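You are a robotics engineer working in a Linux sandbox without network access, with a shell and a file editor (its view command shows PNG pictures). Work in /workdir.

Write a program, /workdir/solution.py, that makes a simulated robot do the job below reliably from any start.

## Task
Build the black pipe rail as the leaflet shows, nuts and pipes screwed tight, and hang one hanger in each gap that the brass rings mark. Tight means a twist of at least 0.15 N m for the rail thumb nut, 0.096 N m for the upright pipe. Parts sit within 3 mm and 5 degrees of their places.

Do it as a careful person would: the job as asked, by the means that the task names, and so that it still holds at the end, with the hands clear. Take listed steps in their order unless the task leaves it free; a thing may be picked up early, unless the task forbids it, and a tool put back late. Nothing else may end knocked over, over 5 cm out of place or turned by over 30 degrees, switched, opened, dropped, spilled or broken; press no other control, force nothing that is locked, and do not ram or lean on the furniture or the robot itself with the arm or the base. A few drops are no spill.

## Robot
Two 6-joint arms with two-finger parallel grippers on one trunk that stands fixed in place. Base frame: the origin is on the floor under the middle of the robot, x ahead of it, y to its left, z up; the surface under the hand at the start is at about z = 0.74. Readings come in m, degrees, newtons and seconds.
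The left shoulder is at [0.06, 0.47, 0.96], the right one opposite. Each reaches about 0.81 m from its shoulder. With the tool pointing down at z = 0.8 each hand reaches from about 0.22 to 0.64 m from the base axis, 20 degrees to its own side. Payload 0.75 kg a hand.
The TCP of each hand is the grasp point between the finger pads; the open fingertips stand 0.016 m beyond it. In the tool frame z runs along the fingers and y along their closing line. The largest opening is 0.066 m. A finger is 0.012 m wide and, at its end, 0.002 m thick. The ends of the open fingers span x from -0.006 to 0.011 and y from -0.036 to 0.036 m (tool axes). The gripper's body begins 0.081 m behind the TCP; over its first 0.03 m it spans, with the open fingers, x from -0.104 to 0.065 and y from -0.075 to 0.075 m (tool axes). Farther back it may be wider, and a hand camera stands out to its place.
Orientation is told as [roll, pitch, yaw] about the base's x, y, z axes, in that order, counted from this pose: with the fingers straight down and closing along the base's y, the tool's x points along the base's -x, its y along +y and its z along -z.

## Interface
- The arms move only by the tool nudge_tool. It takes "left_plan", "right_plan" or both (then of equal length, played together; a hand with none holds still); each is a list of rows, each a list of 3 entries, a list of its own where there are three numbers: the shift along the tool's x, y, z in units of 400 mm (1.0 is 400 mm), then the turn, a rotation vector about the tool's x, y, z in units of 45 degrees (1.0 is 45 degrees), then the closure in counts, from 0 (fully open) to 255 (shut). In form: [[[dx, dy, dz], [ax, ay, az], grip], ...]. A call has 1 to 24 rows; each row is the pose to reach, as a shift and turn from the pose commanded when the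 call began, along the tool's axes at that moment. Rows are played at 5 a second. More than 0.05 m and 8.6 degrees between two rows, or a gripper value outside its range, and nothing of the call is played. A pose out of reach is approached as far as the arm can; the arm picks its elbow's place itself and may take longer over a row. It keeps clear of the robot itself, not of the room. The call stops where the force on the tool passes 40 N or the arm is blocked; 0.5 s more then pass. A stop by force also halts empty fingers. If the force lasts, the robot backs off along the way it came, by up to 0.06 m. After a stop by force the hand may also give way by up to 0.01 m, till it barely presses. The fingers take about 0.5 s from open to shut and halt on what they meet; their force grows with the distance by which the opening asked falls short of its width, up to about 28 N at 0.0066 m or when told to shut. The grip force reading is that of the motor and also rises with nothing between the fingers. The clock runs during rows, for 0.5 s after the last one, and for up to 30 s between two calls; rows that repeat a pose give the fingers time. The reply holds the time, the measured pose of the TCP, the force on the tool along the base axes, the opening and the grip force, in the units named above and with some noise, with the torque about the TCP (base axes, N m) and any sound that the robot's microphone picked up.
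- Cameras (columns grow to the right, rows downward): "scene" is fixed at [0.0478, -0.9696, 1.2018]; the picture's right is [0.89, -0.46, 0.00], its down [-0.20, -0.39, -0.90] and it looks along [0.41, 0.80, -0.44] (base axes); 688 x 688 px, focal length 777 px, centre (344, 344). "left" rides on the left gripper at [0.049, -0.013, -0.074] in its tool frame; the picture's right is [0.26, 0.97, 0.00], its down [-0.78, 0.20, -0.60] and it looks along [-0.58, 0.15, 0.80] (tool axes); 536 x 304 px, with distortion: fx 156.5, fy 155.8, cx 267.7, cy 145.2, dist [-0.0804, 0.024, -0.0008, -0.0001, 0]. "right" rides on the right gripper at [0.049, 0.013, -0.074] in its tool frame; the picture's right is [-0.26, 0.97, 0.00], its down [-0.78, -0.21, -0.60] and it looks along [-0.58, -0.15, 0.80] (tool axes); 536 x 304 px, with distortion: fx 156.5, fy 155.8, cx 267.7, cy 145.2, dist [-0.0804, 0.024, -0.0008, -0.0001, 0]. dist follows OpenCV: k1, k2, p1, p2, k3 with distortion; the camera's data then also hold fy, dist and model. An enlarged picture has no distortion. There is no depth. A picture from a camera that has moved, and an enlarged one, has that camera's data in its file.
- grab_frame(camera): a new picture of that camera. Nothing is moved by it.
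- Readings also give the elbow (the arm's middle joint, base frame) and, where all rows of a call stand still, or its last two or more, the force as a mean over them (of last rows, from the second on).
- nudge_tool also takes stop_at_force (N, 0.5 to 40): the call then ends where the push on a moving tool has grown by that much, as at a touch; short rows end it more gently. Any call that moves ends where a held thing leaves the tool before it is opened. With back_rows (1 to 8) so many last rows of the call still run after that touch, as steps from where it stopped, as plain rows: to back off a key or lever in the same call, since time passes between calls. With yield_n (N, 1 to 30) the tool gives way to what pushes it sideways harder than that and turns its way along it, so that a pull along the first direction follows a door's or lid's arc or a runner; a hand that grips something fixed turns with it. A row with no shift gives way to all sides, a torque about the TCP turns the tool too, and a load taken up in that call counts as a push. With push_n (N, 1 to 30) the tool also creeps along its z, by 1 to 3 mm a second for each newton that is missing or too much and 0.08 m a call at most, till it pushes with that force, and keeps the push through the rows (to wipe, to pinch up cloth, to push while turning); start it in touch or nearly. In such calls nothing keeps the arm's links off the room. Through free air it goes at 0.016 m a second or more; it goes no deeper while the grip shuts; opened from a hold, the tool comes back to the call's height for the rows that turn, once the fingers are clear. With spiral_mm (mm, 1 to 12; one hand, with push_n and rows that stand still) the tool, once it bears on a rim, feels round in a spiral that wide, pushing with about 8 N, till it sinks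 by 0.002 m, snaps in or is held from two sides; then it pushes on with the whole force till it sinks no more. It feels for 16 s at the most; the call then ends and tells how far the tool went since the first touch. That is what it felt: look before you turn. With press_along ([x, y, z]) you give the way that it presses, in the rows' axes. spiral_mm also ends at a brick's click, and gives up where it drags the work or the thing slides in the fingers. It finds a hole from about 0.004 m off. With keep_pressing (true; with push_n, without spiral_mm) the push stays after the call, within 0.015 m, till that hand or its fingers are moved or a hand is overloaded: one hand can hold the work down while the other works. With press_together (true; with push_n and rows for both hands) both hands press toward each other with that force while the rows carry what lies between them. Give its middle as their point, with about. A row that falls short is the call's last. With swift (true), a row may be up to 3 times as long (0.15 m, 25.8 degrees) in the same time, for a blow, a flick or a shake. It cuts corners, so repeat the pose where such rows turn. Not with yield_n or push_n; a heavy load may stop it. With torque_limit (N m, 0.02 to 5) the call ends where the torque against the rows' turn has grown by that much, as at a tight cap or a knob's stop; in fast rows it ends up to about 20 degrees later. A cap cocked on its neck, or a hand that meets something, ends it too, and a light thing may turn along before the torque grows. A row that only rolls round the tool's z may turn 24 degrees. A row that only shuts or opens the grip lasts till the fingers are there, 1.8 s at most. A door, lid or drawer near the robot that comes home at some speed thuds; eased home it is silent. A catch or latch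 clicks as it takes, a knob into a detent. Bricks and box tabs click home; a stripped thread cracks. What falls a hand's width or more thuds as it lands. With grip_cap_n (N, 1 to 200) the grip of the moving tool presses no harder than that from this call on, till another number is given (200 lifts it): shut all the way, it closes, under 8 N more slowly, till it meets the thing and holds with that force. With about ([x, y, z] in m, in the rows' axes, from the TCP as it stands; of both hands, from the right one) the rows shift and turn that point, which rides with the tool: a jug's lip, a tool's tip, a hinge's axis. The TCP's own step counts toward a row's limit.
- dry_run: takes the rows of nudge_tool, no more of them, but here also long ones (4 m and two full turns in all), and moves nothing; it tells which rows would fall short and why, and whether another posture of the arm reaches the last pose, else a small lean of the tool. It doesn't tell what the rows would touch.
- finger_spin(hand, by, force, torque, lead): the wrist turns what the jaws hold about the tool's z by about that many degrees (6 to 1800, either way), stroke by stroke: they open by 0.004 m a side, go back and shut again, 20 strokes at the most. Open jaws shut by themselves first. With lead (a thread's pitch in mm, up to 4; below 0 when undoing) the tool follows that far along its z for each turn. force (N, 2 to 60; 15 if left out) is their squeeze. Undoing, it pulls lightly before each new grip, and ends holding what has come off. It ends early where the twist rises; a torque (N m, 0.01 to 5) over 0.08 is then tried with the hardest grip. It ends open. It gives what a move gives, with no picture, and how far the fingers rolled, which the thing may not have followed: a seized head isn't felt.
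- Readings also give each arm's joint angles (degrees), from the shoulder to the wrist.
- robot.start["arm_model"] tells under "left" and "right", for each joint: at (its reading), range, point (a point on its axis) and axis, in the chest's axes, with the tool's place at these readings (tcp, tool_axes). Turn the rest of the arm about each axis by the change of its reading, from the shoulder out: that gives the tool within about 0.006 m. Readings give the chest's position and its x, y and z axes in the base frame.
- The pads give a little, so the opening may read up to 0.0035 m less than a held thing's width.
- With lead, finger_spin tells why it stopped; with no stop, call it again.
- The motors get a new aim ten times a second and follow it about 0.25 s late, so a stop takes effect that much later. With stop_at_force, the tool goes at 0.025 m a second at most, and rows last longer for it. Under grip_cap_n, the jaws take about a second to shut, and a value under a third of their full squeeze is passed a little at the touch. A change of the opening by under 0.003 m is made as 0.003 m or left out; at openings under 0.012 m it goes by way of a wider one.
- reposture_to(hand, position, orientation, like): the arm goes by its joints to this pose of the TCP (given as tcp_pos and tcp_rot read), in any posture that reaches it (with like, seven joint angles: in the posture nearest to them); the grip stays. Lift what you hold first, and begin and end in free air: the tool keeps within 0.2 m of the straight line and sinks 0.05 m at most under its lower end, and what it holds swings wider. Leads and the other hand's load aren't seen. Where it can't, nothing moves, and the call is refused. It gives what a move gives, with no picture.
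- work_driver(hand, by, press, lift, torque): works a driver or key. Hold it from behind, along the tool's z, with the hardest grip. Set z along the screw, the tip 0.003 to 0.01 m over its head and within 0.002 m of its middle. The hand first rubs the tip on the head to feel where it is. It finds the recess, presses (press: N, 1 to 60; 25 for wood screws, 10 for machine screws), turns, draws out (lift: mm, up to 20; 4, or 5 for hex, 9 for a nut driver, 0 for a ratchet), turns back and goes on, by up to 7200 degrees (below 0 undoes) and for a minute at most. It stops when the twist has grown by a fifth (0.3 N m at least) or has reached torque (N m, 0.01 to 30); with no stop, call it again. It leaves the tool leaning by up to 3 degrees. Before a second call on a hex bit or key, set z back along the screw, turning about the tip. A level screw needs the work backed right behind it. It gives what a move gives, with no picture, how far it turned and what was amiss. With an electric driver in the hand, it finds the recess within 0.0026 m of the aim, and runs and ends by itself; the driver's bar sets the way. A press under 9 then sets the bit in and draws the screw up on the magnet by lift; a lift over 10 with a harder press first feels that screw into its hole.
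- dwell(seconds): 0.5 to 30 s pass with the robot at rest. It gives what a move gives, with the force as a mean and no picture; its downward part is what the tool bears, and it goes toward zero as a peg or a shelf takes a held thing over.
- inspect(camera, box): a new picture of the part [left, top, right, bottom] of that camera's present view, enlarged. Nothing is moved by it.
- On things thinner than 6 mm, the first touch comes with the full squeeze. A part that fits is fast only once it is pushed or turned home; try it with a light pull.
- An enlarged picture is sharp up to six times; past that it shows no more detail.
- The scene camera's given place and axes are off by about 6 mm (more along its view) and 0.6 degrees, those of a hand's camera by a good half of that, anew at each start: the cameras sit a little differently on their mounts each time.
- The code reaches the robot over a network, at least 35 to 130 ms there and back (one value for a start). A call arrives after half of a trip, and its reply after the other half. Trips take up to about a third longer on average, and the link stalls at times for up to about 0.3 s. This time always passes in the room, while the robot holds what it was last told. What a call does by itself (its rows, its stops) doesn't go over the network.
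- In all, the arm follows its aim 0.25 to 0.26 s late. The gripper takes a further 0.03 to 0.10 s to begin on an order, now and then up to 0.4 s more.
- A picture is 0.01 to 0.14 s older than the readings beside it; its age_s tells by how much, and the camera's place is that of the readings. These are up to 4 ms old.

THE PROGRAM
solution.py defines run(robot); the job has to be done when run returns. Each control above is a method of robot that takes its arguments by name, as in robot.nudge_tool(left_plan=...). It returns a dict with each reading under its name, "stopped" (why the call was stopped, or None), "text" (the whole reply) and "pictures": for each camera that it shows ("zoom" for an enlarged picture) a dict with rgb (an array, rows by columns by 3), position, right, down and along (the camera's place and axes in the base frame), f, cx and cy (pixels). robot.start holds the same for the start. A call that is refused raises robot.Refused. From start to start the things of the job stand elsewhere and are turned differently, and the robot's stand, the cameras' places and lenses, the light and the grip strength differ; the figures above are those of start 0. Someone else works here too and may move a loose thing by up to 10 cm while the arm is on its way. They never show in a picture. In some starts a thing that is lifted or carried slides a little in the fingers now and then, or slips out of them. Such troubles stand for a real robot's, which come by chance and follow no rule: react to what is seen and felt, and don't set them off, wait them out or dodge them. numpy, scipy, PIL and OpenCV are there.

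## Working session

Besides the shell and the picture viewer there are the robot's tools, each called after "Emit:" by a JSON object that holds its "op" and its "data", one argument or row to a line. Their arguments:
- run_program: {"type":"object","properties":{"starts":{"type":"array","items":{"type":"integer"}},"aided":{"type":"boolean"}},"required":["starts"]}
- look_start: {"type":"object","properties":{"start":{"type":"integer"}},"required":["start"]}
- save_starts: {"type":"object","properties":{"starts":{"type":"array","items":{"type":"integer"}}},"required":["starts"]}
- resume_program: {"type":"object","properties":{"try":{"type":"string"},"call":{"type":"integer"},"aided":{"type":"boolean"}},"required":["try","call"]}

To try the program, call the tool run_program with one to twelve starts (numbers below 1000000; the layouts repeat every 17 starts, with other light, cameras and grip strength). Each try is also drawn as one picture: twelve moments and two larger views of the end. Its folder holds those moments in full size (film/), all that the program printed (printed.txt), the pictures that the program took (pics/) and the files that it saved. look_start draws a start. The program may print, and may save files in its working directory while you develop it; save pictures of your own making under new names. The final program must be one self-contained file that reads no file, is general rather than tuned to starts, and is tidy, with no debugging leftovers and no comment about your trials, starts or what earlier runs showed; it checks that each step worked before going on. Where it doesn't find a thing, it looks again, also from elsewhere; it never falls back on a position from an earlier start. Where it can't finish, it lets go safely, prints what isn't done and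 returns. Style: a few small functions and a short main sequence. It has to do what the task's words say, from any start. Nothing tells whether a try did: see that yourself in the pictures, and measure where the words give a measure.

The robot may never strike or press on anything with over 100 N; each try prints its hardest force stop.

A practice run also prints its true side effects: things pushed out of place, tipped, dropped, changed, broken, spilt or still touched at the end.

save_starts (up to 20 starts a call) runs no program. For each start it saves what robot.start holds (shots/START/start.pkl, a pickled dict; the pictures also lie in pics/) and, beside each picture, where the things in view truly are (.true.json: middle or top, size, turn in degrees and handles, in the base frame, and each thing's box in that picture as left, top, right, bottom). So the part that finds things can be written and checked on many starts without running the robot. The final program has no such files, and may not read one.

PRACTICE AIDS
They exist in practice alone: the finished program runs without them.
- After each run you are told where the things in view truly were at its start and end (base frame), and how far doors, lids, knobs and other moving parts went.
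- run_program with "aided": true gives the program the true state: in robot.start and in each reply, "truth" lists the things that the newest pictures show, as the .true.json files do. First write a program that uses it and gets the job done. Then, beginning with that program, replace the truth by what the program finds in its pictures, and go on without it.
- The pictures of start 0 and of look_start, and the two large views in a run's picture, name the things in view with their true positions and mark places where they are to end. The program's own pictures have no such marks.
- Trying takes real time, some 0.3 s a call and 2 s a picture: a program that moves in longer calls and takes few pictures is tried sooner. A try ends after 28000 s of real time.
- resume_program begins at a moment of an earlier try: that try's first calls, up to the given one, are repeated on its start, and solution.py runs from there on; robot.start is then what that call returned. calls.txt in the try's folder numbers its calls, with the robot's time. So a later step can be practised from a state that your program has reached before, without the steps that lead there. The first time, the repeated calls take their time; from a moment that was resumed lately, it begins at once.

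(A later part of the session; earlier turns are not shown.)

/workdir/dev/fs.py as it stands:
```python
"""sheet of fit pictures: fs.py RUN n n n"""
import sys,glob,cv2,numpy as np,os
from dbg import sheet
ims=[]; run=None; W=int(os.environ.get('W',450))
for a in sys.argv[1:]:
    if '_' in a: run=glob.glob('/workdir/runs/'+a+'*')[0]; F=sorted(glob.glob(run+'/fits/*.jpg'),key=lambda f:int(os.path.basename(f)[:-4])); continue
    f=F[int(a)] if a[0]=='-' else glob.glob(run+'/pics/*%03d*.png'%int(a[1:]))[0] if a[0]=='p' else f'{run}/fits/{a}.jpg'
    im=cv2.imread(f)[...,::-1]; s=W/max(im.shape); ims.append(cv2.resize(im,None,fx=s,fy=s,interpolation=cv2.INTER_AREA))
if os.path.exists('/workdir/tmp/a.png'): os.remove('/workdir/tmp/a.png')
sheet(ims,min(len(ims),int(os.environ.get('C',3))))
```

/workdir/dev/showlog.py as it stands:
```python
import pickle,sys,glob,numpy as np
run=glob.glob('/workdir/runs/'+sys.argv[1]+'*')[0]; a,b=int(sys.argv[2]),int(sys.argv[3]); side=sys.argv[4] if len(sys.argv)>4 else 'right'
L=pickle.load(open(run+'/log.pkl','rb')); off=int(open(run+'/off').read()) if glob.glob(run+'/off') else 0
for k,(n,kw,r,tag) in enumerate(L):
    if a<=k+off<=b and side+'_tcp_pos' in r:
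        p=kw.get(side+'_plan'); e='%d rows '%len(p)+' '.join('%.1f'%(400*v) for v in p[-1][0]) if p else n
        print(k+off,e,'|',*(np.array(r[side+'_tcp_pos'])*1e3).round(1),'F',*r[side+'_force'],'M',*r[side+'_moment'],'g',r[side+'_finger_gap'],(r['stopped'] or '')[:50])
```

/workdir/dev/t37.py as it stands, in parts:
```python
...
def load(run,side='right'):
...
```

```bash
cd /workdir/dev; ls ../runs/054_start176/fits | sort -n | sed -n '1,3p;145,162p' | tr '\n' ' '; sed -n 144,160p ../runs/054_start176/fits.txt; cat rec.py
```

```text
9.jpg 12.jpg 16.jpg 1040.jpg 1067.jpg 1068.jpg 1072.jpg 1073.jpg 1074.jpg 1075.jpg 1079.jpg 1080.jpg 1084.jpg 1085.jpg 1086.jpg 1087.jpg 1088.jpg 1089.jpg 1090.jpg 1094.jpg 1095.jpg 940 52 [ 559.4 -264.2  772.9] 0.81
950 52 [ 559.8 -264.   772.1] 0.79
969 52 [ 558.9 -265.   771.4] 0.80
983 1152 [ 434.2 -258.5  762.8] 0.80
984 52 [ 558.5 -264.8  771.4] 0.80
991 52 [ 577.4 -498.3  747. ] 0.65
1014 52 [ 382.2 -268.2  802.4] 0.64
1015 52 [ 382.2 -268.2  802.4] 0.64
1014 1204 [ 434.2 -259.4  761.9] 0.78
1015 1204 [ 434.2 -259.4  761.9] 0.78
1033 52 [ 302.8 -259.8  783.3] 0.42
1034 52 [ 302.8 -259.8  783.3] 0.42
1039 52 [ 302.9 -256.   803.4] 0.49
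1040 52 [ 302.9 -256.   803.4] 0.49
1040 1204 [ 425.7 -261.4  768.8] 0.38
1040 1204 [ 425.7 -261.4  768.8] 0.38
1067 232 [ 263.8 -320.8  758. ] 0.07
"""dev helper: wraps the robot, keeps a log of calls in log.pkl, fit pictures in fits/, and job states for resuming"""
import time, pickle, os, cv2, numpy as np
from dbg import draw
class Rec:
    def __init__(s,robot):
        s._r=robot; s.log=[]; s.start=robot.start; s.Refused=robot.Refused; s.tag=None; s.n=0; s.t=0; s.note=''
        s._add('start',{},robot.start); os.makedirs('fits',exist_ok=True); s.fits=open('fits.txt','w')
    def _add(s,name,kw,r):
        e={k:v for k,v in r.items() if k not in('pictures','truth')}
        if s.tag is not None or name=='start': e['pictures']={c:dict(p) for c,p in r.get('pictures',{}).items()}
        s.log.append((name,kw,e,s.tag)); s.t=r.get('time',s.t)
        odd=[l for l in r.get('text','').split('\n') if l and not l.startswith(("left","right","chest","time","stops so"))]
        if name not in('inspect','start','dry_run') and odd: print('  !',s.n,' '.join(odd).replace('; the commanded pose is now the measured one','').replace('stopped in row','row').replace(' (right hand): the torque grew by the amount asked',' T')[:200])
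    def seen(s,picture,shape,T,share,k=0):
        im=draw(picture,[(shape,T)],'%d %.2f'%(s.n+k,share),sc=1); cv2.imwrite('fits/%d.jpg'%(s.n+k),im[...,::-1])
        print(s.n+k,len(shape.edges),(T[:3,3]*1e3).round(1),'%.2f'%share,file=s.fits,flush=True)
    def __getattr__(s,name):
        if name.startswith('_'): raise AttributeError(name)
        f=getattr(s._r,name)
        def g(**kw):
            r=f(**kw); s.n+=1; s._add(name,kw,r); return r
        return g
    def save(s): pickle.dump(s.log,open('log.pkl','wb'))
    def __reduce__(s): return (int,(s.n,))
def keep(job,label):
    r=job.right.robot; pickle.dump(job,open(f'state_{label}.pkl','wb')); print(f'== {label}: call {r.n} t={r.t:.0f} cpu={time.process_time():.0f} {time.strftime("%H:%M")}',flush=True)
def restore(robot,run,label):
    job=pickle.load(open(f'/workdir/runs/{run}/state_{label}.pkl','rb')); robot.n=job.right.robot; open('off','w').write(str(robot.n))
    job.right.robot=job.left.robot=robot; return job
def rebuilt(job,brace=True):
    from task import BASE,FLANGE,NUT,PIPE,COLLAR,BRACE,pose,POST,STUD,SEAT,MM
    S=BASE
    for e in(1,-1): S=S+FLANGE.at(pose(e*POST,0,SEAT))+NUT.at(pose(e*POST,STUD,SEAT+5*MM))+NUT.at(pose(e*POST,-STUD,SEAT+5*MM))+PIPE.at(pose(e*POST,0,SEAT+6*MM))+COLLAR.at(pose(e*POST,0,SEAT+17*MM))
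    job.built=S+BRACE.at(pose(z=SEAT+37*MM))
```

```bash
cd /workdir/dev; ls ../runs/054_start176/fits | sort -n | awk -F. '$1>1005 && $1<1045' | tr '\n' ' '; W=420 C=4 python fs.py 054_start176 1014 1015 1033 1034 1039 1040
```

```text
1014.jpg 1015.jpg 1033.jpg 1034.jpg 1039.jpg 1040.jpg 
```

View /workdir/tmp/a.png

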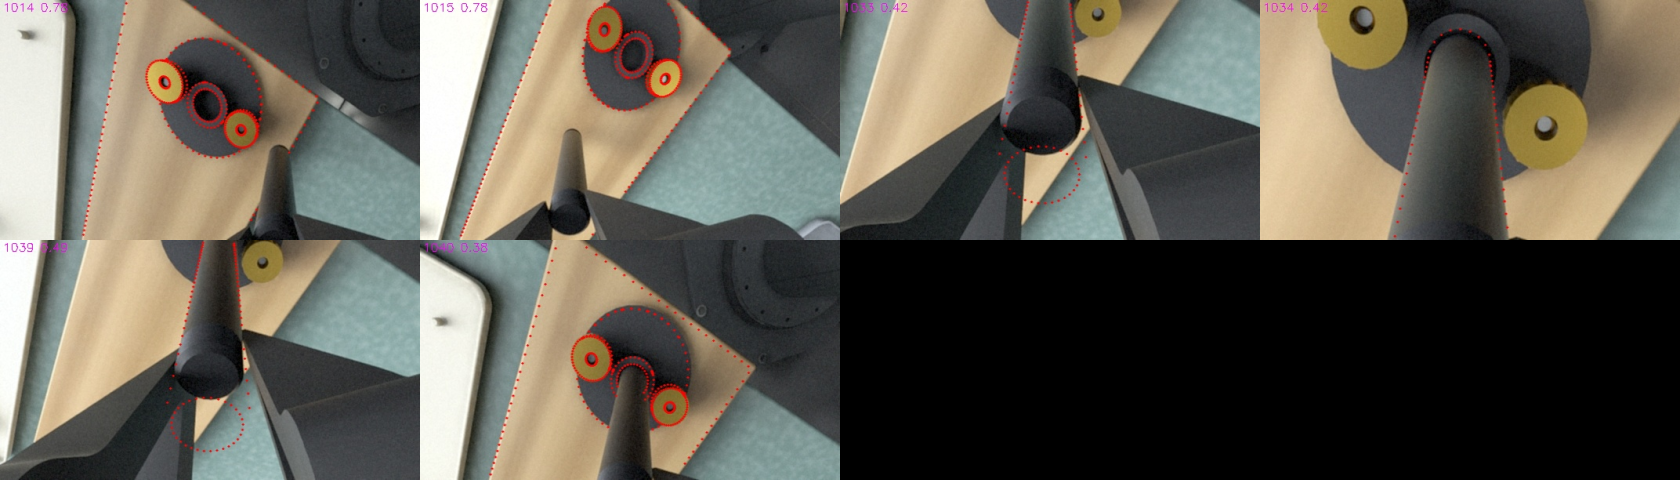

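```bash
cd /workdir; sed -n 228,256p runs/054_start181/out.txt | cut -c1-250; cat dev/left.py
```

```text
 0.9,0.5 0.6,0.1 0.8,0.0 0.7,0.4 0.4,0.2  lifted 0.0163 [ 5.1  0.  -9.5]
  watch [ 0.1 -0.1  1.   0.   0.  -0. ] 0.55
  watched [ 0.5 -1.7 -2.   0.1 -1.   1.5] 0.69 at [ -1.9  -0.4 169.8   0.9  -1.    0.9]
  watched [-0.3  0.1  0.2 -0.1 -0.   0.1] 0.70 at [ -1.    0.4 162.    0.2  -0.1   0.2]
  lower 18.1 left -2.1 owed -2.6 dF -0.5 [0.5 2.1 0.4]
  watched [ 0.3 -0.1 -0.   0.1  0.   0. ] 0.70 at [ -0.1   0.3 141.7   0.5   0.1  -0.2]
  watch [-0.1  0.2 -0.1 -0.   0.  -0. ] 0.62
rail sits [-0.   0.  -1.3 -0.2  0.1 -0.2] 0.70
== 15: call 2095 t=2660 cpu=238 00:19
>> 16 a hanger
row [377.7 191.9 745.4] 0.94 [0.33 0.66 0.71 0.7  0.72 0.94]
  side [-0.3 -1.2 -0.3 -0.5 -0.2 -0.2] 0.66
  side [-0.  -0.2 -0.1 -0.2 -0.   0.2] 0.71
 0.8,0.6 1.5,0.4 0.3,0.0 4.6,3.6 9.0,7.2TROUBLE call 2121 Trouble('the left hand is held up') take_left < fetch_hanger < hang
  watch [ 0.3  0.7 -1.5  0.   0.  -0.3] 0.78
hung [-7.9 -1.6  0.5  1.   0.8 -0.7] 0.12
row [412.1 189.3 744.2] 0.73 [0.64 0.67 0.72 0.76 0.9  0.72]
  side [-0.  -1.1 -0.1 -0.2 -0.2 -0.2] 0.60
  side [ 1.3 -0.1 -0.  -0.1 -0.  -0. ] 0.90
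 0.8,0.1 0.9,1.1 3.4,0.4 7.4,4.0TROUBLE call 2167 Trouble('the left hand is held up') take_left < fetch_hanger < hang
  watch [ 0.4  0.6 -0.5  0.   0.  -0.3] 0.76
hung [-8.2 -2.2  0.3  1.   1.  -1.1] 0.13
TROUBLE call 2186 Refused('the rows must be a list of 1 to 24 entries') _answer < call < g < play < follow < move < travel < find_hanger < fetch_hanger < hang
TROUBLE call 2186 Refused('row 10 steps farther than a row can; nothing moved') _answer < call < g < play < grip < withdraw < recover
FAILED 16 a hanger
from task import *

# ---------------------------------------------------------------- the left hand's work, watched by the right camera

REST = {"left": hand_pose(0.3, 0.3, 1.05), "right": hand_pose(0.3, -0.5, 1.05)}
LOOKOUTS = [(0.38, 0.22, -90), (0.44, 0.30, -90), (0.34, 0.14, -90), (0.36, 0.24, 0), (0.46, 0.16, 0)]
RAIL_PLACE = pose(z=143 * MM)
GAPS = 0.081, 0.048, 0.016, -0.016, -0.048, -0.081
THROAT = [(-54, 58), (-42, 62), (-36, 63.5), (-30, 65), (-24, 67), (-19, 69.5), (-14, 72.5), (-9.5, 75.3), (-6, 78), (-3.5, 81), (-1.5, 84.5)]
HIGH = 1.0


def backed(tool, mm):
    return tool @ pose(z=-mm * MM)


def calibrate_left(job):
    job.right.travel(REST["right"], 1.05)
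    job.across = calibrate(job.left, job.built, job.base, 0.22, 40) @ inv(job.base)


def find_rail(arm):
    for x, y, yaw in LOOKOUTS:
        arm.travel(hand_pose(x, y, 1.02, yaw, -5), 1.02)
        for guess in spots(arm.look(), RAIL_LOOK, (AREA[..., 0] > 0.24) & (AREA[..., 1] > 0)):
            T, share = sight(arm, RAIL, guess, 20, turns=(-2, 0, 2))
            print('rail',(T[:3,3]*1e3).round(1),'%.1f %.2f'%(yaw_of(T),share))  #D
            if share > RAIL_LOOK.least:
                return T
    raise Trouble("the rail is not to be seen")


def find_hanger(arm):
    """The first of the hangers that stand in the row."""
    for x, y, yaw in LOOKOUTS:
        arm.travel(hand_pose(x, y, 1.02, yaw, -5), 1.02)
        middle = pose(0.39, 0.17, TRAY, yaw=90)
        picture = arm.look(apply(middle, [(0.14 * i, 0.2 * j, 0) for i in (1, -1) for j in (1, -1)]))
        T, share = fit([picture], HANGER, search([picture], HANGER, middle, (110, 220, 0), range(-9, 10, 3), 1.5), 4)
        row = [fit([picture], HANGER, T @ pose(y=0.034 * k), 8, spread=(5, 3, 1, 1, 0.5, 1)) for k in range(5, -1, -1)]
        print('row',(T[:3,3]*1e3).round(1),'%.2f'%share,np.round([s for _,s in row],2))  #D
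        SEEN(arm,picture,HANGER,T,share)  #D
        if share > 0.52:
            return next((other for other, share in row if share > 0.47), T)
    raise Trouble("no hanger is to be seen")


def take_left(arm, name, T, hand, width):
    """Closes in along the fingers, grips and lifts."""
    arm.move(backed(T @ hand, 32), 10 * MM)
    if not arm.trace([backed(T @ hand, mm) for mm in (25, 18, 12, 6, 0)]):
        raise Trouble("the left hand is held up")
    seize(arm, name, T, hand, width)
    print('  lifted',arm.gap,arm.force)  #D


def fetch_rail(arm):
    T, hand = find_rail(arm), pose(0.018, 0, 0.028, roll=-55) @ DOWN @ pose(z=-7 * MM)
    arm.grip(27)
    arm.travel(backed(level(T) @ hand, 45), HIGH)
    T0=T  #D
    T, share = sight(arm, RAIL, T, 8, spread=(2, 3, 3, 1, 0.5, 1))
    print('  near',R(T0,T),'%.2f'%share)  #D
    if share < 0.4:
        raise Trouble("the rail is no longer where it was")
    take_left(arm, "rail", T, hand, 16.5)


def fetch_hanger(job):
    arm, T = job.left, find_hanger(job.left) if job.next_hanger is None else job.next_hanger
    job.next_hanger = None
    hands = [hand_pose(-1 * MM, 0, 45 * MM, 180, tilt) @ pose(-3 * MM, 0, -16 * MM) for tilt in (54, 48, 42)]
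    hand = next((hand for hand in hands if arm.angles_for(T @ hand @ pose(yaw=-4)) is not None), hands[-1])
    arm.grip(18)
    for aside, span, spread in (pose(0.02, 0.06, 0.03), 8, (5, 2, 2, 1, 0.5, 1)), (pose(), 3, (0.5, 2, 1, 1, 0.3, 1)):
        arm.travel(backed(T @ aside @ hand, 45), 0.85 + 3 * aside[2, 3])
        T0=T  #D
        T, share = sight(arm, HANGER, T, span, spread=spread)
        print('  side',R(T0,T),'%.2f'%share)  #D
        if share < 0.4:
            raise Trouble("the hanger is no longer where it was")
    take_left(arm, "hanger", T, hand, 4.5)
    job.next_hanger = level(T) @ pose(y=-0.034)


def ends_of(shape, lowest):
    points = shape.points()
    return [points[(end * points[:, 0] > 0.08) & (points[:, 2] > lowest)] for end in (1, -1)]


def watch_from(job, x, azimuth, tilt, details):
    """Aims the right camera at the rail's place, x along it, and learns the base's pose from there."""
    view = job.base @ hand_pose(0, 0, 0, azimuth, tilt)
    eye = apply(job.base, (x, 0, 0.157)) - 0.26 * view[:3, :3] @ unit(np.array([-0.18, 0, 1]))
    view[:3, 3] += eye - (view @ job.right.mount)[:3, 3]
    job.right.travel(job.right.drawn_in(view), HIGH)
    T, share = sight(job.right, job.built, job.base, 8, details, spread=(3, 3, 2, 0.02, 0.02, 0.5))
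    print('  watch',R(job.base,T),'%.2f'%share)  #D
    if share < 0.4:
        raise Trouble("the base is not where it was")
    job.base = level(T)


def watched(job, shape, spread, details=None):
    """Learns how the load truly sits in the left hand. Tells whether it was seen."""
    arm = job.left
    arm.settle()
    if not holding(arm):
        raise Trouble("the part has left the hand")
    hand = inv(job.across) @ arm.tool
    screen = (fingers(arm.gap).at(hand) + job.built.at(job.base)).at(inv(job.right.tool))
    T, share = sight(job.right, shape, hand @ arm.load.held, 8, details, screen, turns=np.arange(-14, 15), spread=spread,
                     pivot=hand @ pose(z=10 * MM, roll=90))
    print('  watched',R(hand@arm.load.held,T),'%.2f'%share,'at',R(job.base,T))  #D
    if share > 0.4:
        arm.load = arm.load._replace(held=inv(hand) @ T)
    return share > 0.4


def left_goal(job, place):
    return tool_for(job.left, job.across @ job.base @ place)


def off_place(job, place):
    """The pose of the left hand's load as seen from a place."""
    return inv(job.across @ job.base @ place) @ job.left.tool @ job.left.load.held


def rail_at(job):
    """How far the rail is shifted and turned off its place, or None if it is not there."""
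    watch_from(job, 0, 80, 25, ends_of(job.built, 0.03))
    T, share = sight(job.right, RAIL, job.base @ RAIL_PLACE, 4, ends_of(RAIL, -1), spread=(1, 1, 2, 8, 1, 0.5))
    print('rail sits',R(job.base@RAIL_PLACE,T),'%.2f'%share)  #D
    return to_vector(inv(job.base @ RAIL_PLACE) @ T) if share > 0.4 else None


def put_rail(job):
    arm, view = job.left, (RAIL, (3, 3, 2, 1, 3, 3), ends_of(RAIL, -1))
    if not holding(arm):
        fetch_rail(arm)
    watch_from(job, 0, 80, 25, ends_of(job.built, 0.1))
    for _ in range(5):
        arm.travel(left_goal(job, above(RAIL_PLACE, 38)), HIGH)
        if not watched(job, *view):
            raise Trouble("the rail is not seen in the hand")
        arm.arrive(left_goal(job, above(RAIL_PLACE, 19)), (0.8, 2.5, 0.4))
        watched(job, *view)
        lower(arm, left_goal(job, above(RAIL_PLACE, 1)), 11)
        watched(job, *view)
        if apply(off_place(job, RAIL_PLACE), [(POST, 0, 0), (-POST, 0, 0)])[:, 2].max() < 6 * MM:
            arm.load = None
            arm.grip(50, leading=0)
            return arm.move(backed(arm.tool, 55), 10 * MM)
        arm.move(above(arm.tool, 25), 8 * MM)
    raise Trouble("the rail does not go onto the pipes")


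def fit_rail(job):
    if not job.retrying or holding(job.left) or rail_at(job) is None:
        put_rail(job)
    straighten_rail(job)
    job.built += RAIL.at(RAIL_PLACE)


def straighten_rail(job):
    """The rail can jam aslant on the pipes; a pinch at an elbow sets it upright."""
    arm = job.right
    for end in (-1, -1, 1, -1):
        off = rail_at(job)
        if off is None:
            raise Trouble("the rail is not on the pipes")
        if abs(off[2]) < 2.5 * MM and abs(off[3]) < 3 * DEG:
            return
        hold = job.base @ pose(end * 0.119) @ RAIL_PLACE @ pinch(21, 0, -3)
        arm.grip(50)
        arm.travel(above(hold, 30), HIGH)
        arm.arrive(hold)
        arm.grip(0)
        let_go(arm, OPEN, 50)
    raise Trouble("the rail does not stand upright")


def hooked(x, ahead, up, lean=0):
    """A hanger's place at x along the rail, with the rail's middle at these mm of its outline."""
    return RAIL_PLACE @ pose(x, 0, 28 * MM, pitch=lean, yaw=90) @ pose(-ahead * MM, 0, -up * MM)


def threading(job, x):
    """The hanger's places on its way over the rail, leaning as far as the elbow and the wrist need to stay bent."""
    def path(lean):
        return [hooked(x + ahead * MM / 5, ahead, up, lean) for ahead, up in THROAT]

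    def ease(lean):
        first, last = (job.left.angles_for(left_goal(job, path(lean)[k])) for k in (0, -1))
        return -np.inf if first is None or last is None else min(last[2] - 42, 2 * (first[4] - 12), 0) - 0.3 * abs(lean)
    lean=max(range(-10, 21, 5), key=ease); print('  lean',lean,round(ease(lean),1))  #D
    return path(max(range(-10, 21, 5), key=ease))


def hook_over(job, x):
    """Threads the held hanger over the rail, or draws it back out. Tells whether it is over."""
    arm, view = job.left, (HANGER, (4, 4, 1, 1, 1, 4))
    arm.travel(left_goal(job, threading(job, x)[0]), 0.96)
    if not watched(job, *view):
        raise Trouble("the hanger is not seen in the hand")
    path = threading(job, x)
    for stretch in path[:5], path[5:]:
        arm.trace([left_goal(job, place) for place in stretch])
        watched(job, *view)
    ahead, aside, up = apply(inv(off_place(job, RAIL_PLACE)), (x, 0, 28 * MM)) / MM
    if ahead > -6 and up > 77 and abs(aside) < 8:
        return True
    arm.trace([left_goal(job, place) for place in path[-3::-1]])
    return False


def watch_gap(job, x):
    points = job.built.points()
    watch_from(job, x, 40, 50, [points[(points[:, 2] > 0.1) & (points[:, 0] > x - 0.05)]])


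def hanger_in(job, x):
    """The pose on the base of the hanger that hangs in the gap at x, or None."""
    job.right.robot.dwell(seconds=2)
    T, share = sight(job.right, HANGER, job.base @ hooked(x, 0, 91), 10, load=job.built.at(inv(job.right.tool) @ job.base))
    print('hung',R(job.base@hooked(x,0,91),T),'%.2f'%share)  #D
    return inv(job.base) @ T if share > 0.4 else None


def hang(job, x):
    arm, T = job.left, None
    if job.retrying and not holding(arm):
        watch_gap(job, x)
        T = hanger_in(job, x)
    if T is None:
        if not holding(arm):
            fetch_hanger(job)
        watch_gap(job, x)
        if not any(hook_over(job, x) for _ in range(4)):
            raise Trouble("the hanger does not go over the rail")
        arm.load = None
        arm.grip(18)
        arm.move(pose(*0.055 * job.base[:3, 1]) @ arm.tool, 10 * MM)
        T = hanger_in(job, x)
    if T is None:
        raise Trouble("the hanger does not hang")
    job.built += Shape(solids=HANGER.at(T).solids)
```

```bash
cd /workdir/dev; python showlog.py 054_start181 2105 2187 left | cut -c1-150; sed -n 1,6p ../runs/054_start181/out.txt | cut -c1-250; grep -n "^cal" ../runs/054_start181/out.txt; python - <<'E'
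import pickle
L=pickle.load(open('/workdir/runs/054_start181/log.pkl','rb'))
for k in list(range(2113,2123))+list(range(2160,2187)):
    n,kw,r,t=L[k]
    if 'left_plan' in kw: print(k,r['left_joint angles'],len(kw['left_plan']))
E
```

```text
2106 3 rows -5.8 70.0 17.6 | 227.3 231.8 845.6 F -5.5 0.2 1.3 M -0.1 -0.01 -0.03 g 0.0181 
2107 1 rows 15.3 -0.9 13.5 | 228.2 230.1 824.6 F -3.8 1.0 4.4 M 0.14 0.02 -0.02 g 0.0181 
2108 dwell | 228.4 229.8 824.3 F -4.7 0.2 4.7 M 0.15 0.03 0.05 g 0.0181 
2110 2 rows -0.4 -1.7 14.4 | 229.1 220.5 817.4 F -2.7 3.1 4.2 M -0.09 0.07 -0.01 g 0.0181 
2111 1 rows 0.4 -1.3 6.8 | 227.9 214.6 813.5 F -2.9 3.7 4.4 M -0.1 0.07 0.0 g 0.0181 
2112 1 rows 0.7 0.1 6.7 | 228.1 211.1 808.6 F -2.6 1.9 4.0 M 0.0 0.05 0.01 g 0.0181 
2113 1 rows -1.3 0.1 7.0 | 227.8 205.0 805.5 F -2.8 3.3 5.1 M 0.16 0.02 0.03 g 0.0181 
2114 1 rows -0.3 0.4 6.2 | 228.1 204.8 805.4 F -2.2 2.5 5.8 M 0.17 0.07 0.04 g 0.0181 
2115 1 rows -0.1 0.0 6.0 | 228.2 204.7 805.4 F -3.3 4.0 5.0 M 0.12 0.01 0.03 g 0.0181 
2116 1 rows 0.1 -0.2 6.0 | 228.3 204.6 805.5 F -1.8 2.4 3.9 M 0.17 0.07 0.0 g 0.0181 
2117 1 rows 0.4 -0.5 6.0 | 228.3 204.5 805.5 F -2.3 2.5 4.4 M 0.11 0.02 0.0 g 0.0181 
2118 1 rows 0.9 -0.9 12.1 | 228.3 204.4 805.5 F -1.9 3.1 4.9 M 0.14 0.01 0.03 g 0.0181 
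2119 1 rows 1.5 -1.4 12.0 | 228.4 204.3 805.5 F -1.6 1.5 4.5 M 0.12 0.06 0.04 g 0.0181 
2120 1 rows 2.1 -2.0 11.9 | 228.5 204.2 805.6 F -1.5 2.6 3.5 M 0.13 0.02 0.0 g 0.0181 
2121 1 rows 2.7 -2.6 11.9 | 228.5 204.1 805.6 F -1.0 1.9 3.9 M 0.14 0.04 0.01 g 0.0181 
2122 3 rows -12.0 9.7 -67.3 | 239.3 248.2 853.6 F 3.7 -2.7 -5.1 M 0.1 -0.13 0.06 g 0.0281 
2123 5 rows -7.5 7.2 -110.0 | 246.1 331.5 920.5 F -0.4 -1.8 -5.7 M 0.04 -0.12 0.05 g 0.0281 
2124 7 rows -107.2 13.1 -131.9 | 263.2 383.8 1082.9 F -0.8 0.9 -4.8 M 0.11 -0.06 -0.03 g 0.0281 
2125 21 rows -15.0 53.5 11.7 | 317.2 362.4 1091.8 F 6.1 -1.5 4.0 M -0.01 0.09 -0.06 g 0.0281 
2126 2 rows -2.7 -6.6 2.6 | 318.5 355.8 1090.1 F 6.5 -1.5 4.7 M -0.02 0.09 -0.09 g 0.0281 
2127 2 rows 0.0 -0.0 0.0 | 318.6 355.4 1089.9 F 6.6 -2.0 4.2 M 0.1 0.07 -0.06 g 0.0659 
2128 nudge_tool | 318.5 355.4 1089.8 F 6.6 -1.7 3.4 M 0.08 0.09 -0.07 g 0.0659 
2129 nudge_tool | 318.3 355.3 1089.7 F 5.3 -2.5 4.1 M 0.1 0.04 -0.06 g 0.0659 
2130 nudge_tool | 318.4 355.3 1089.6 F 4.5 -1.5 2.7 M 0.06 0.04 -0.04 g 0.0659 
2131 nudge_tool | 318.3 355.3 1089.6 F 4.4 -1.4 2.2 M 0.08 0.03 -0.05 g 0.0659 
2132 nudge_tool | 318.0 355.3 1089.4 F 3.7 -1.1 1.6 M 0.06 0.03 -0.11 g 0.0659 
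2133 dwell | 317.9 355.3 1089.4 F 4.0 -0.9 1.8 M 0.05 0.02 -0.03 g 0.0659 
2136 nudge_tool | 317.3 355.2 1089.3 F 3.1 0.1 1.2 M 0.05 -0.01 -0.04 g 0.0659 
2137 dwell | 317.3 355.2 1089.3 F 2.6 -0.8 0.3 M 0.05 0.04 -0.06 g 0.0659 
2139 dwell | 317.2 355.2 1089.3 F 2.7 -0.2 1.2 M 0.01 -0.02 -0.06 g 0.0659 
2141 15 rows -82.0 -85.1 29.9 | 395.7 271.0 1060.2 F -7.0 4.7 -3.9 M 0.02 0.1 0.1 g 0.0659 
2142 dwell | 395.9 270.9 1060.3 F -6.7 5.2 -3.8 M 0.02 0.03 0.13 g 0.0659 
2144 2 rows 0.0 0.0 0.0 | 396.9 270.2 1060.2 F -7.6 4.9 -5.2 M 0.01 -0.09 0.1 g 0.0189 
2145 16 rows 13.2 -222.1 83.8 | 180.2 301.0 972.0 F 3.8 -0.9 1.7 M 0.07 -0.08 -0.13 g 0.0189 
2146 5 rows 61.3 -6.5 54.6 | 177.7 295.3 891.0 F 1.2 0.9 2.3 M -0.06 0.04 0.01 g 0.0189 
2147 dwell | 177.4 295.4 890.9 F 1.1 0.0 1.3 M -0.02 0.02 0.03 g 0.0189 
2149 5 rows -1.6 61.9 18.1 | 234.1 278.3 880.3 F -3.6 2.5 1.9 M -0.04 0.16 -0.07 g 0.0189 
2150 3 rows 17.9 -2.0 14.7 | 237.0 274.9 858.8 F 2.1 0.9 3.9 M 0.0 0.13 -0.03 g 0.0189 
2151 dwell | 238.3 274.8 858.2 F 2.7 1.1 3.3 M -0.12 0.09 -0.04 g 0.0189 
2153 8 rows 1.0 -0.2 12.8 | 237.7 266.0 850.4 F 1.8 0.7 4.1 M -0.05 0.12 -0.06 g 0.0189 
2154 2 rows 28.9 -25.1 55.4 | 215.8 241.1 801.7 F 3.3 -0.3 3.1 M -0.09 0.08 -0.04 g 0.0189 
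2155 1 rows -25.1 10.8 14.4 | 220.9 217.7 808.4 F -2.5 2.3 4.2 M 0.11 -0.05 -0.12 g 0.0189 
2156 1 rows -6.3 6.6 -0.2 | 224.1 211.9 812.2 F -4.2 -0.2 1.0 M 0.13 -0.1 0.0 g 0.0189 
2157 1 rows 2.7 4.4 -4.5 | 228.3 216.9 812.3 F -2.5 0.9 -1.5 M 0.06 0.04 0.02 g 0.0189 
2158 1 rows 2.2 -2.6 6.4 | 231.7 213.3 808.8 F 0.6 1.6 3.6 M -0.1 0.09 -0.07 g 0.0189 
2159 1 rows -0.6 -4.2 1.9 | 226.9 211.8 807.1 F -1.0 2.3 1.1 M -0.05 -0.08 0.03 g 0.0189 
2160 1 rows -0.6 -0.6 6.1 | 225.0 209.2 805.1 F -2.4 3.4 4.4 M -0.08 0.11 -0.06 g 0.0189 
2161 1 rows -1.2 2.2 2.8 | 225.1 209.1 805.0 F -2.1 2.5 5.0 M -0.07 0.06 -0.01 g 0.0189 
2162 1 rows -1.3 2.1 2.6 | 225.2 209.0 805.1 F -3.1 3.3 4.4 M -0.06 0.07 -0.02 g 0.0189 
2163 1 rows -1.1 2.0 2.6 | 225.3 208.9 805.1 F -2.2 2.7 3.8 M -0.07 0.05 -0.05 g 0.0189 
2164 1 rows 0.2 0.3 8.7 | 225.4 208.8 805.1 F -1.6 2.6 4.7 M -0.05 0.1 -0.04 g 0.0189 
2165 1 rows 0.5 -0.1 8.6 | 225.5 208.7 805.1 F -1.7 1.9 4.2 M -0.07 0.09 -0.03 g 0.0189 
2166 1 rows 0.8 -0.4 8.5 | 225.2 208.6 805.2 F -1.4 2.8 3.9 M -0.08 0.08 -0.01 g 0.0189 
2167 1 rows 1.1 -0.4 8.6 | 225.3 208.6 805.2 F -1.9 2.7 3.9 M -0.08 0.08 -0.02 g 0.0189 
2168 4 rows -6.6 5.5 -94.4 | 234.8 275.2 865.2 F 4.1 -1.4 -5.2 M 0.1 -0.14 0.05 g 0.0296 
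2169 6 rows -4.9 12.1 -136.9 | 253.9 381.9 946.0 F -0.9 -1.4 -4.7 M 0.02 -0.17 0.06 g 0.0296 
2170 6 rows -81.7 12.3 -144.1 | 277.1 453.4 1093.2 F 0.7 0.4 -4.6 M 0.13 -0.11 -0.03 g 0.0296 
2171 22 rows -33.9 50.2 22.2 | 296.4 490.8 1131.1 F -5.3 -3.5 -4.9 M -0.03 -0.18 0.03 g 0.0296 
2172 5 rows -14.7 -26.6 8.8 | 273.0 487.0 1134.7 F 4.6 3.8 0.7 M 0.13 -0.06 0.01 g 0.0296 
2173 2 rows -0.0 0.0 -0.0 | 272.8 486.5 1134.8 F 5.8 4.0 2.6 M 0.02 0.09 -0.11 g 0.0659 
2174 nudge_tool | 272.7 486.5 1134.8 F 5.2 4.0 1.3 M 0.01 0.08 -0.1 g 0.0659 
2175 nudge_tool | 272.7 486.5 1134.7 F 4.5 3.9 1.9 M -0.01 0.1 -0.1 g 0.0659 
2176 nudge_tool | 272.7 486.3 1134.6 F 4.5 3.1 1.4 M 0.0 0.05 -0.07 g 0.0659 
2177 nudge_tool | 272.6 486.3 1134.6 F 3.2 2.6 1.7 M 0.0 0.07 -0.08 g 0.0659 
2178 nudge_tool | 272.5 486.2 1134.6 F 3.3 2.1 0.9 M -0.02 0.09 -0.03 g 0.0659 
2179 dwell | 272.4 486.2 1134.6 F 2.3 2.2 2.0 M 0.02 0.05 -0.1 g 0.0659 
2182 nudge_tool | 272.3 486.2 1134.6 F 2.6 2.1 -0.6 M 0.04 0.03 -0.04 g 0.0659 
2183 dwell | 272.3 486.2 1134.6 F 2.6 1.8 -0.5 M 0.0 0.0 -0.06 g 0.0659 
2185 dwell | 272.2 486.2 1134.6 F 2.2 0.8 0.2 M 0.01 0.03 -0.02 g 0.0659 
>> 0 finding the base
cal 8 [0.23 0.4  0.82] [-1.13  0.2  -0.66  1.74  1.27 -1.61 -0.48 -4.86  4.05  0.02  0.42 -0.07] [-4.1  8.6  1.   0.8]
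survey b(365,-524) c(267,-282) c(418,-427) f(326,-357) f(321,-449) n(264,-218) n(222,-464) n(247,-377) n(250,-333) p(492,-367) p(488,-457)
== 00: call 109 t=107 cpu=33 23:27
>> 1 sliding the base within the right hand's reach
base [ 0.39 -0.11] 95 off 0.284 plan 3333333311111111122222222222
2:cal 8 [0.23 0.4  0.82] [-1.13  0.2  -0.66  1.74  1.27 -1.61 -0.48 -4.86  4.05  0.02  0.42 -0.07] [-4.1  8.6  1.   0.8]
223:cal 8 [0.51 0.88 1.56] [-0.78 -0.27  0.13  3.89  0.17  0.11 -1.44  2.31  1.18 -0.08  0.01  0.18] [-9.2 -0.6 -0.1  0.2]
2113 [31.4, 19.8, 0.0, 151.6, 113.3, 49.2, -170.9] 1
2114 [31.4, 19.8, 0.0, 151.6, 113.4, 49.2, -170.9] 1
2115 [31.4, 19.8, 0.0, 151.5, 113.4, 49.2, -170.9] 1
2116 [31.4, 19.8, 0.0, 151.5, 113.4, 49.2, -170.9] 1
2117 [31.4, 19.8, 0.0, 151.5, 113.4, 49.2, -170.9] 1
2118 [31.4, 19.8, 0.0, 151.5, 113.4, 49.2, -170.9] 1
2119 [31.4, 19.8, 0.0, 151.5, 113.4, 49.2, -170.9] 1
2120 [31.5, 19.9, 0.0, 151.4, 113.4, 49.2, -170.9] 1
2121 [31.5, 19.9, 0.0, 151.4, 113.4, 49.2, -170.9] 1
2122 [17.3, 6.9, 0.0, 153.4, 89.9, 52.5, -156.8] 3
2160 [30.6, 19.7, 0.0, 152.2, 112.1, 49.5, -170.8] 1
2161 [30.6, 19.7, 0.0, 152.1, 112.1, 49.5, -170.8] 1
2162 [30.6, 19.7, 0.0, 152.1, 112.1, 49.5, -170.8] 1
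2163 [30.6, 19.7, 0.0, 152.1, 112.1, 49.5, -170.8] 1
2164 [30.6, 19.7, 0.0, 152.1, 112.1, 49.5, -170.8] 1
2165 [30.6, 19.7, 0.0, 152.1, 112.1, 49.5, -170.8] 1
2166 [30.6, 19.7, 0.0, 152.0, 112.1, 49.5, -170.8] 1
2167 [30.6, 19.7, 0.0, 152.0, 112.1, 49.5, -170.8] 1
2168 [9.8, 3.2, 0.0, 153.4, 77.2, 56.5, -152.5] 4
2169 [-18.5, -7.9, 0.0, 141.6, 46.9, 84.1, -141.8] 6
2170 [-29.9, -11.3, 0.0, 113.4, 43.1, 116.1, -128.6] 6
2171 [-32.4, -4.7, 0.0, 98.5, 42.1, 125.3, -124.8] 22
2172 [-39.5, -9.7, 0.0, 107.7, 48.9, 125.6, -109.8] 5
2173 [-39.5, -9.8, 0.0, 107.8, 49.0, 125.6, -109.6] 2
```

```bash
cd /workdir; grep -n "^row" runs/053_start164/out.txt runs/042_start147/out.txt | cut -c1-200; sed -n '3p;62,160p' runs/054_start185/out.txt | grep -v "^  regrip.*free" | cut -c1-230
```

```text
survey b(421,-514) c(450,-348) c(487,-433) f(362,-353) f(368,-446) n(279,-248) n(292,-469) n(265,-423) n(287,-383) p(526,-343) p(526,-432)
  regrip 0.80 [1.4 0.4 0.4][-2.  -3.1  0.5]   ! 529 row 15 T
[0.33, 0.39, 0.31, 0.15]
  regrip 0.84 [0.8 0.3 0.2][-0.8 -3.8  0.1] [0.25, 0.22, 0.16, 0.36]
  post [-0.3 -3.6 -0.2 -0.   0.  -0.7] 0.73
nut [-0.5 -0.4 -0.  -0.2  0.1 -0. ] 0.84 drift [-0.3 -1.  -0.7]
== 04: call 559 t=743 cpu=71 23:38
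>> 5 a thumb nut
take nut [ 287.6 -383.3  743.3] [ 0.5  0.4  1.  -0.   1.7 -0. ] 0.81 tilt 0
  lower 14.2 left -1.3 owed -1.6 dF 1.5 [2.5 1.3 0.5]
  at [ 0.6 -0.  16.8  0.2  0.  -0. ]
  lower 7.8 left 5.2 owed 9.9 dF 7.5 [2.9 5.2 0.9]
  ! 603 the right tool went since the first touch: [-0.0035, -0.0057, -0.0108] row 2 (right hand): it sank and bears again, or is held from two sides
  post [-2.4 -1.   0.9  0.   0.  -0.4] 0.59
  spiral [-0.7 -0.2  2.6  0.1 -0.1  0.5] [-1.7 -0.1 -0.1]
  inhand [ 0.8  0.4  2.6 -0.2  0.2 -0. ] 0.86 0.0224
  in [ 0.2  0.2  5.2 -0.1  0.2  0.5]
  regrip 0.81 [0.4 0.6 0.2][ 0.7  1.3 -0.5]   ! 716 row 15 T
[0.39, 0.44, 0.35, 0.14]
  regrip 0.80 [0.3 0.8 0.2][ 1.4  1.8 -0.7] [0.29, 0.13, 0.11, 0.3]
  post [ 2.8  2.7 -0.6  0.  -0.   1.2] 0.77
nut [-1.2 -0.6  0.3 -0.4  0.1 -0. ] 0.90 drift [ 0.9 -2.   0.2]
== 05: call 743 t=1028 cpu=75 23:43
>> 6 a thumb nut
take nut [ 266.  -423.3  743.4] [ 0.6 -0.2  0.5 -0.5  0.9 -0. ] 0.77 tilt 0
  lower 13.0 left -0.8 owed -1.6 dF 0.5 [0.6 0.8 0.3]
  ! 767 heard: thud
  inhand [ 0.5  2.2  0.1  2.  -0.8  0. ] 0.83 0.0224
  post [-0.2  3.   0.5 -0.1 -0.1 -0.7] 0.78
  at [ 0.  -0.2 17.2 -0.  -0.1  0.3]
  lower 8.2 left 0.3 owed -0.9 dF -0.1 [0.2 0.3 0.1]
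  in [ 0.  -0.   9.3  0.1 -0.4 -0.1]
  regrip 0.79 [3.1 1.9 0.6][ 0.7 -0.3  0.1]   ! 913 row 15 T
[0.33, 0.26, 0.17]
  regrip 0.72 [0.9 1.1 0.3][ 1.3 -1.  -0.8] [0.16, 0.16, 0.3, 0.37]
  regrip 0.69 [2.8 0.4 0.3][ 1.5 -0.2 -0.7] [0.18, 0.13, 0.16, 0.38]
  regrip 0.74 [0.7 0.6 0.4][-0.2 -1.2 -0.7] [0.18, 0.13, 0.24, 0.35]
  post [-0.7 -1.6  0.  -0.  -0.1  0.4] 0.77
nut [ 0.3  0.3 -0.4 -0.2 -0.   0. ] 0.82 drift [-1.  -1.5 -0.2]
== 06: call 982 t=1382 cpu=79 23:50
>> 7 a thumb nut
take nut [ 302.6 -477.4  743. ] [10.1 -7.8  0.4 -0.   0.   0. ] 0.02 tilt 0
TROUBLE call 989 Trouble('the nut is no longer where it was') take < fetch < put < fit_part
survey b(520,-507) c(457,-345) c(494,-431) n(328,-458 -1.0) p(521,-344) p(521,-434)
take nut [ 328.9 -458.6  764. ] [ 0.5  0.4  0.2 -0.   0.2 -4. ] 0.52 tilt 0
  lower 22.3 left 0.2 owed -0.8 dF 0.7 [0.8 0.2 0.4]
  inhand [-0.5 -0.2 -0.5 -0.  -0.1  0. ] 0.59 0.0224
  lower 9.0 left 2.8 owed 6.5 dF 7.1 [2.  2.8 0.5]
survey b(520,-506) c(457,-344) c(494,-431) n(389,-131) p(519,-343) p(524,-434)
take nut [ 389.8 -130.9  750.1] [ 0.2  0.2 -3.  -0.2 -0.3  0. ] 0.46 tilt 0
  lower 14.9 left 2.4 owed 4.3 dF 9.5 [3.  2.4 0.7]
  inhand [-0.9 -0.8  0.6 -0.8  0.6 -0. ] 0.51 0.0224
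  at [ 0.1  0.1 17.3  0.3 -0.  -0.3]
  lower 8.3 left -1.3 owed -0.2 dF 0.2 [0.6 1.3 0.5]
  inhand [-0. -0.  0.  0.  0.  0.] 0.47 0.0224
  in [ 0.5  0.   7.2 -0.3 -0.1  0.4]
TROUBLE call 1213 Trouble('the nut is not where it was left') regrip < screw < fit_part
survey b(520,-507) c(457,-344) c(494,-430) p(520,-343) p(524,-434)
survey b(520,-507) c(457,-344) c(494,-430) p(520,-343) p(524,-434)
survey b(520,-507) c(457,-344) c(494,-430) p(520,-343) p(524,-434)
nut [-0.  -0.1 -3.7 -0.8  0.7 -0. ] 0.59 drift [-1.  -1.4 -0.2]
  regrip 0.64 [0.6 0.2 0.2][-0.2 -0.2 -4.7]   ! 1429 row 21 T
[0.08, 0.1, 0.12, 0.08, 0.17, 0.14]
  regrip 0.55 [0.7 0.7 0.2][-0.2  1.  -5.2]   ! 1457 row 20 T
[0.19, 0.12, 0.08, 0.15, 0.11, 0.16]
  regrip 0.60 [1.5 1.2 0.2][-1.2  2.9 -6. ]   ! 1485 row 21 T
[0.18, 0.16, 0.15, 0.16, 0.15, 0.05]
  regrip 0.55 [2.1 1.8 0.2][-1.4  4.1 -6.5]   ! 1513 row 20 T
[0.8, 0.54]
TROUBLE call 1521 Trouble('the nut is not where it was left') regrip < screw < fit_part
survey b(520,-507) c(457,-345) c(494,-431) p(520,-344) p(524,-434)
survey b(520,-507) c(457,-345) c(494,-431) p(520,-344) p(524,-434)
survey b(520,-507) c(457,-345) c(494,-431) p(520,-344) p(524,-434)
nut [ 0.   1.   2.7  1.8 -0.7 -0. ] 0.48 drift [ -0.7 -10.1 -10.5]
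TROUBLE call 1743 Trouble('the nut is not where it was left') regrip < screw < fit_part
FAILED 7 a thumb nutgrep: runs/053_start164/out.txt: No such file or directory
```

```bash
cd /workdir; sed -n '3,24p;118,140p' runs/054_start194/out.txt | cut -c1-230
```

```text
survey b(477,-515) c(365,-236) c(547,-409) f(432,-350) f(430,-442) n(319,-217) n(324,-286) n(355,-373) n(354,-416) p(595,-447) p(596,-355)
== 00: call 127 t=118 cpu=44 23:27
>> 1 sliding the base within the right hand's reach
base [ 0.53 -0.1 ] 111 off 0.324 plan 11113333333333333333330
  pulled [-11.  13.  -3.] [-15.7  -2.7  -0.1] gap 0.0086 0.0083
base [ 0.56 -0.09] 122 off 0.353 plan 33333333333333333333111
  pulled [15. -1.  6.] [10.5  5.   0.5] gap 0.0091 0.0064
base [ 0.5  -0.11] 143 off 0.172 plan 222222222222200
  pulled [ 3. -1. -4.] [ 7.4  8.6 -4.2] gap 0.0074 0.0077
base [ 0.44 -0.14] 163 off 0.071 plan 2223333333
  pulled [-11.   6.  -1.] [-10.   -6.4  -1.2] gap 0.0051 0.0053
base [ 0.48 -0.15] 158 off 0.111 plan 3333333333
  pulled [-14.   8.  -3.] [-12.3  -4.4   0.6] gap 0.0051 0.0054
base [ 0.5  -0.16] 160 off 0.126 plan 33333333
take nut [ 321.3 -216.6  740.1] [ 1.4  0.5 -0.5 -0.6 -0.1  0. ] 0.88 tilt 0
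  lower 11.0 left -0.5 owed -0.9 dF -0.3 [0.3 0.5 0.1]
  ! 218 row 5 (right hand): the held thing left the tool
TROUBLE call 218 Trouble('stopped in row 5 (right hand): the held thing left the tool') play < follow < move < seize < take < slide < slide_to_right_hand
survey b(477,-515) c(366,-236) c(547,-409) f(432,-350) f(430,-442) n(324,-286) n(355,-372) n(354,-416) n(329,-244 -0.0) p(594,-445) p(596,-354)
base [ 0.5  -0.16] 160 off 0.126 plan 2222222211
take nut [ 325.3 -285.5  740.4] [ 0.4  0.6 -0.4 -0.1  0.7 -0. ] 0.86 tilt 0
  lower 11.7 left 1.5 owed 2.7 dF 13.1 [1.  1.5 0.2]
[0.28, 0.35, 0.3, 0.41, 0.41, 0.34]
  regrip 0.70 [0.5 0.8 0.3][ 0.1  1.5 -0.5] [0.44, 0.38, 0.3, 0.36]
nut [ 0.6  0.7 -0.3 -0.4  0.1 -0. ] 0.84 drift [-0.7 -0.4  0.2]
== 06: call 971 t=1301 cpu=130 23:50
>> 7 a thumb nut
take nut [ 293.5 -259.   753.3] [ 0.  11.  -9.9  4.   0.2  0. ] 0.06 tilt 0
TROUBLE call 978 Trouble('the nut is no longer where it was') take < fetch < put < fit_part
survey b(476,-515) c(417,-195) c(546,-408) p(594,-446) p(595,-355)
survey b(476,-515) c(417,-195) c(546,-408) p(594,-446) p(595,-355)
survey b(476,-515) b(430,-168) c(417,-195) c(546,-408) p(594,-446) p(595,-355)
nut [-2.  -0.4  1.2  0.8 -0.2  0. ] 0.15 drift [-0.5 -1.2 -0.2]
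TROUBLE call 1244 Trouble('no standing nut is to be seen') fetch < put < fit_part
survey b(476,-515) c(417,-195) c(545,-408) p(592,-442) p(595,-354)
survey b(476,-515) c(417,-195) c(545,-408) p(592,-442) p(595,-354)
survey b(476,-515) b(429,-169) c(417,-195) c(545,-408) p(592,-442) p(595,-354)
nut [-1.7 -0.5  1.3  0.8 -0.3 -0. ] 0.17 drift [-0.7 -2.2 -0.7]
TROUBLE call 1510 Trouble('no standing nut is to be seen') fetch < put < fit_part
survey b(476,-515) c(417,-195) c(546,-408) p(592,-442) p(595,-354)
survey b(476,-515) c(417,-195) c(546,-408) p(592,-442) p(595,-354)
survey b(476,-515) b(432,-168) c(417,-195) c(546,-408) p(592,-442) p(595,-354)
nut [-1.8 -0.5  1.2  0.8 -0.   0. ] 0.15 drift [-0.7 -2.  -0.6]
TROUBLE call 1781 Trouble('no standing nut is to be seen') fetch < put < fit_part
FAILED 7 a thumb nut
```

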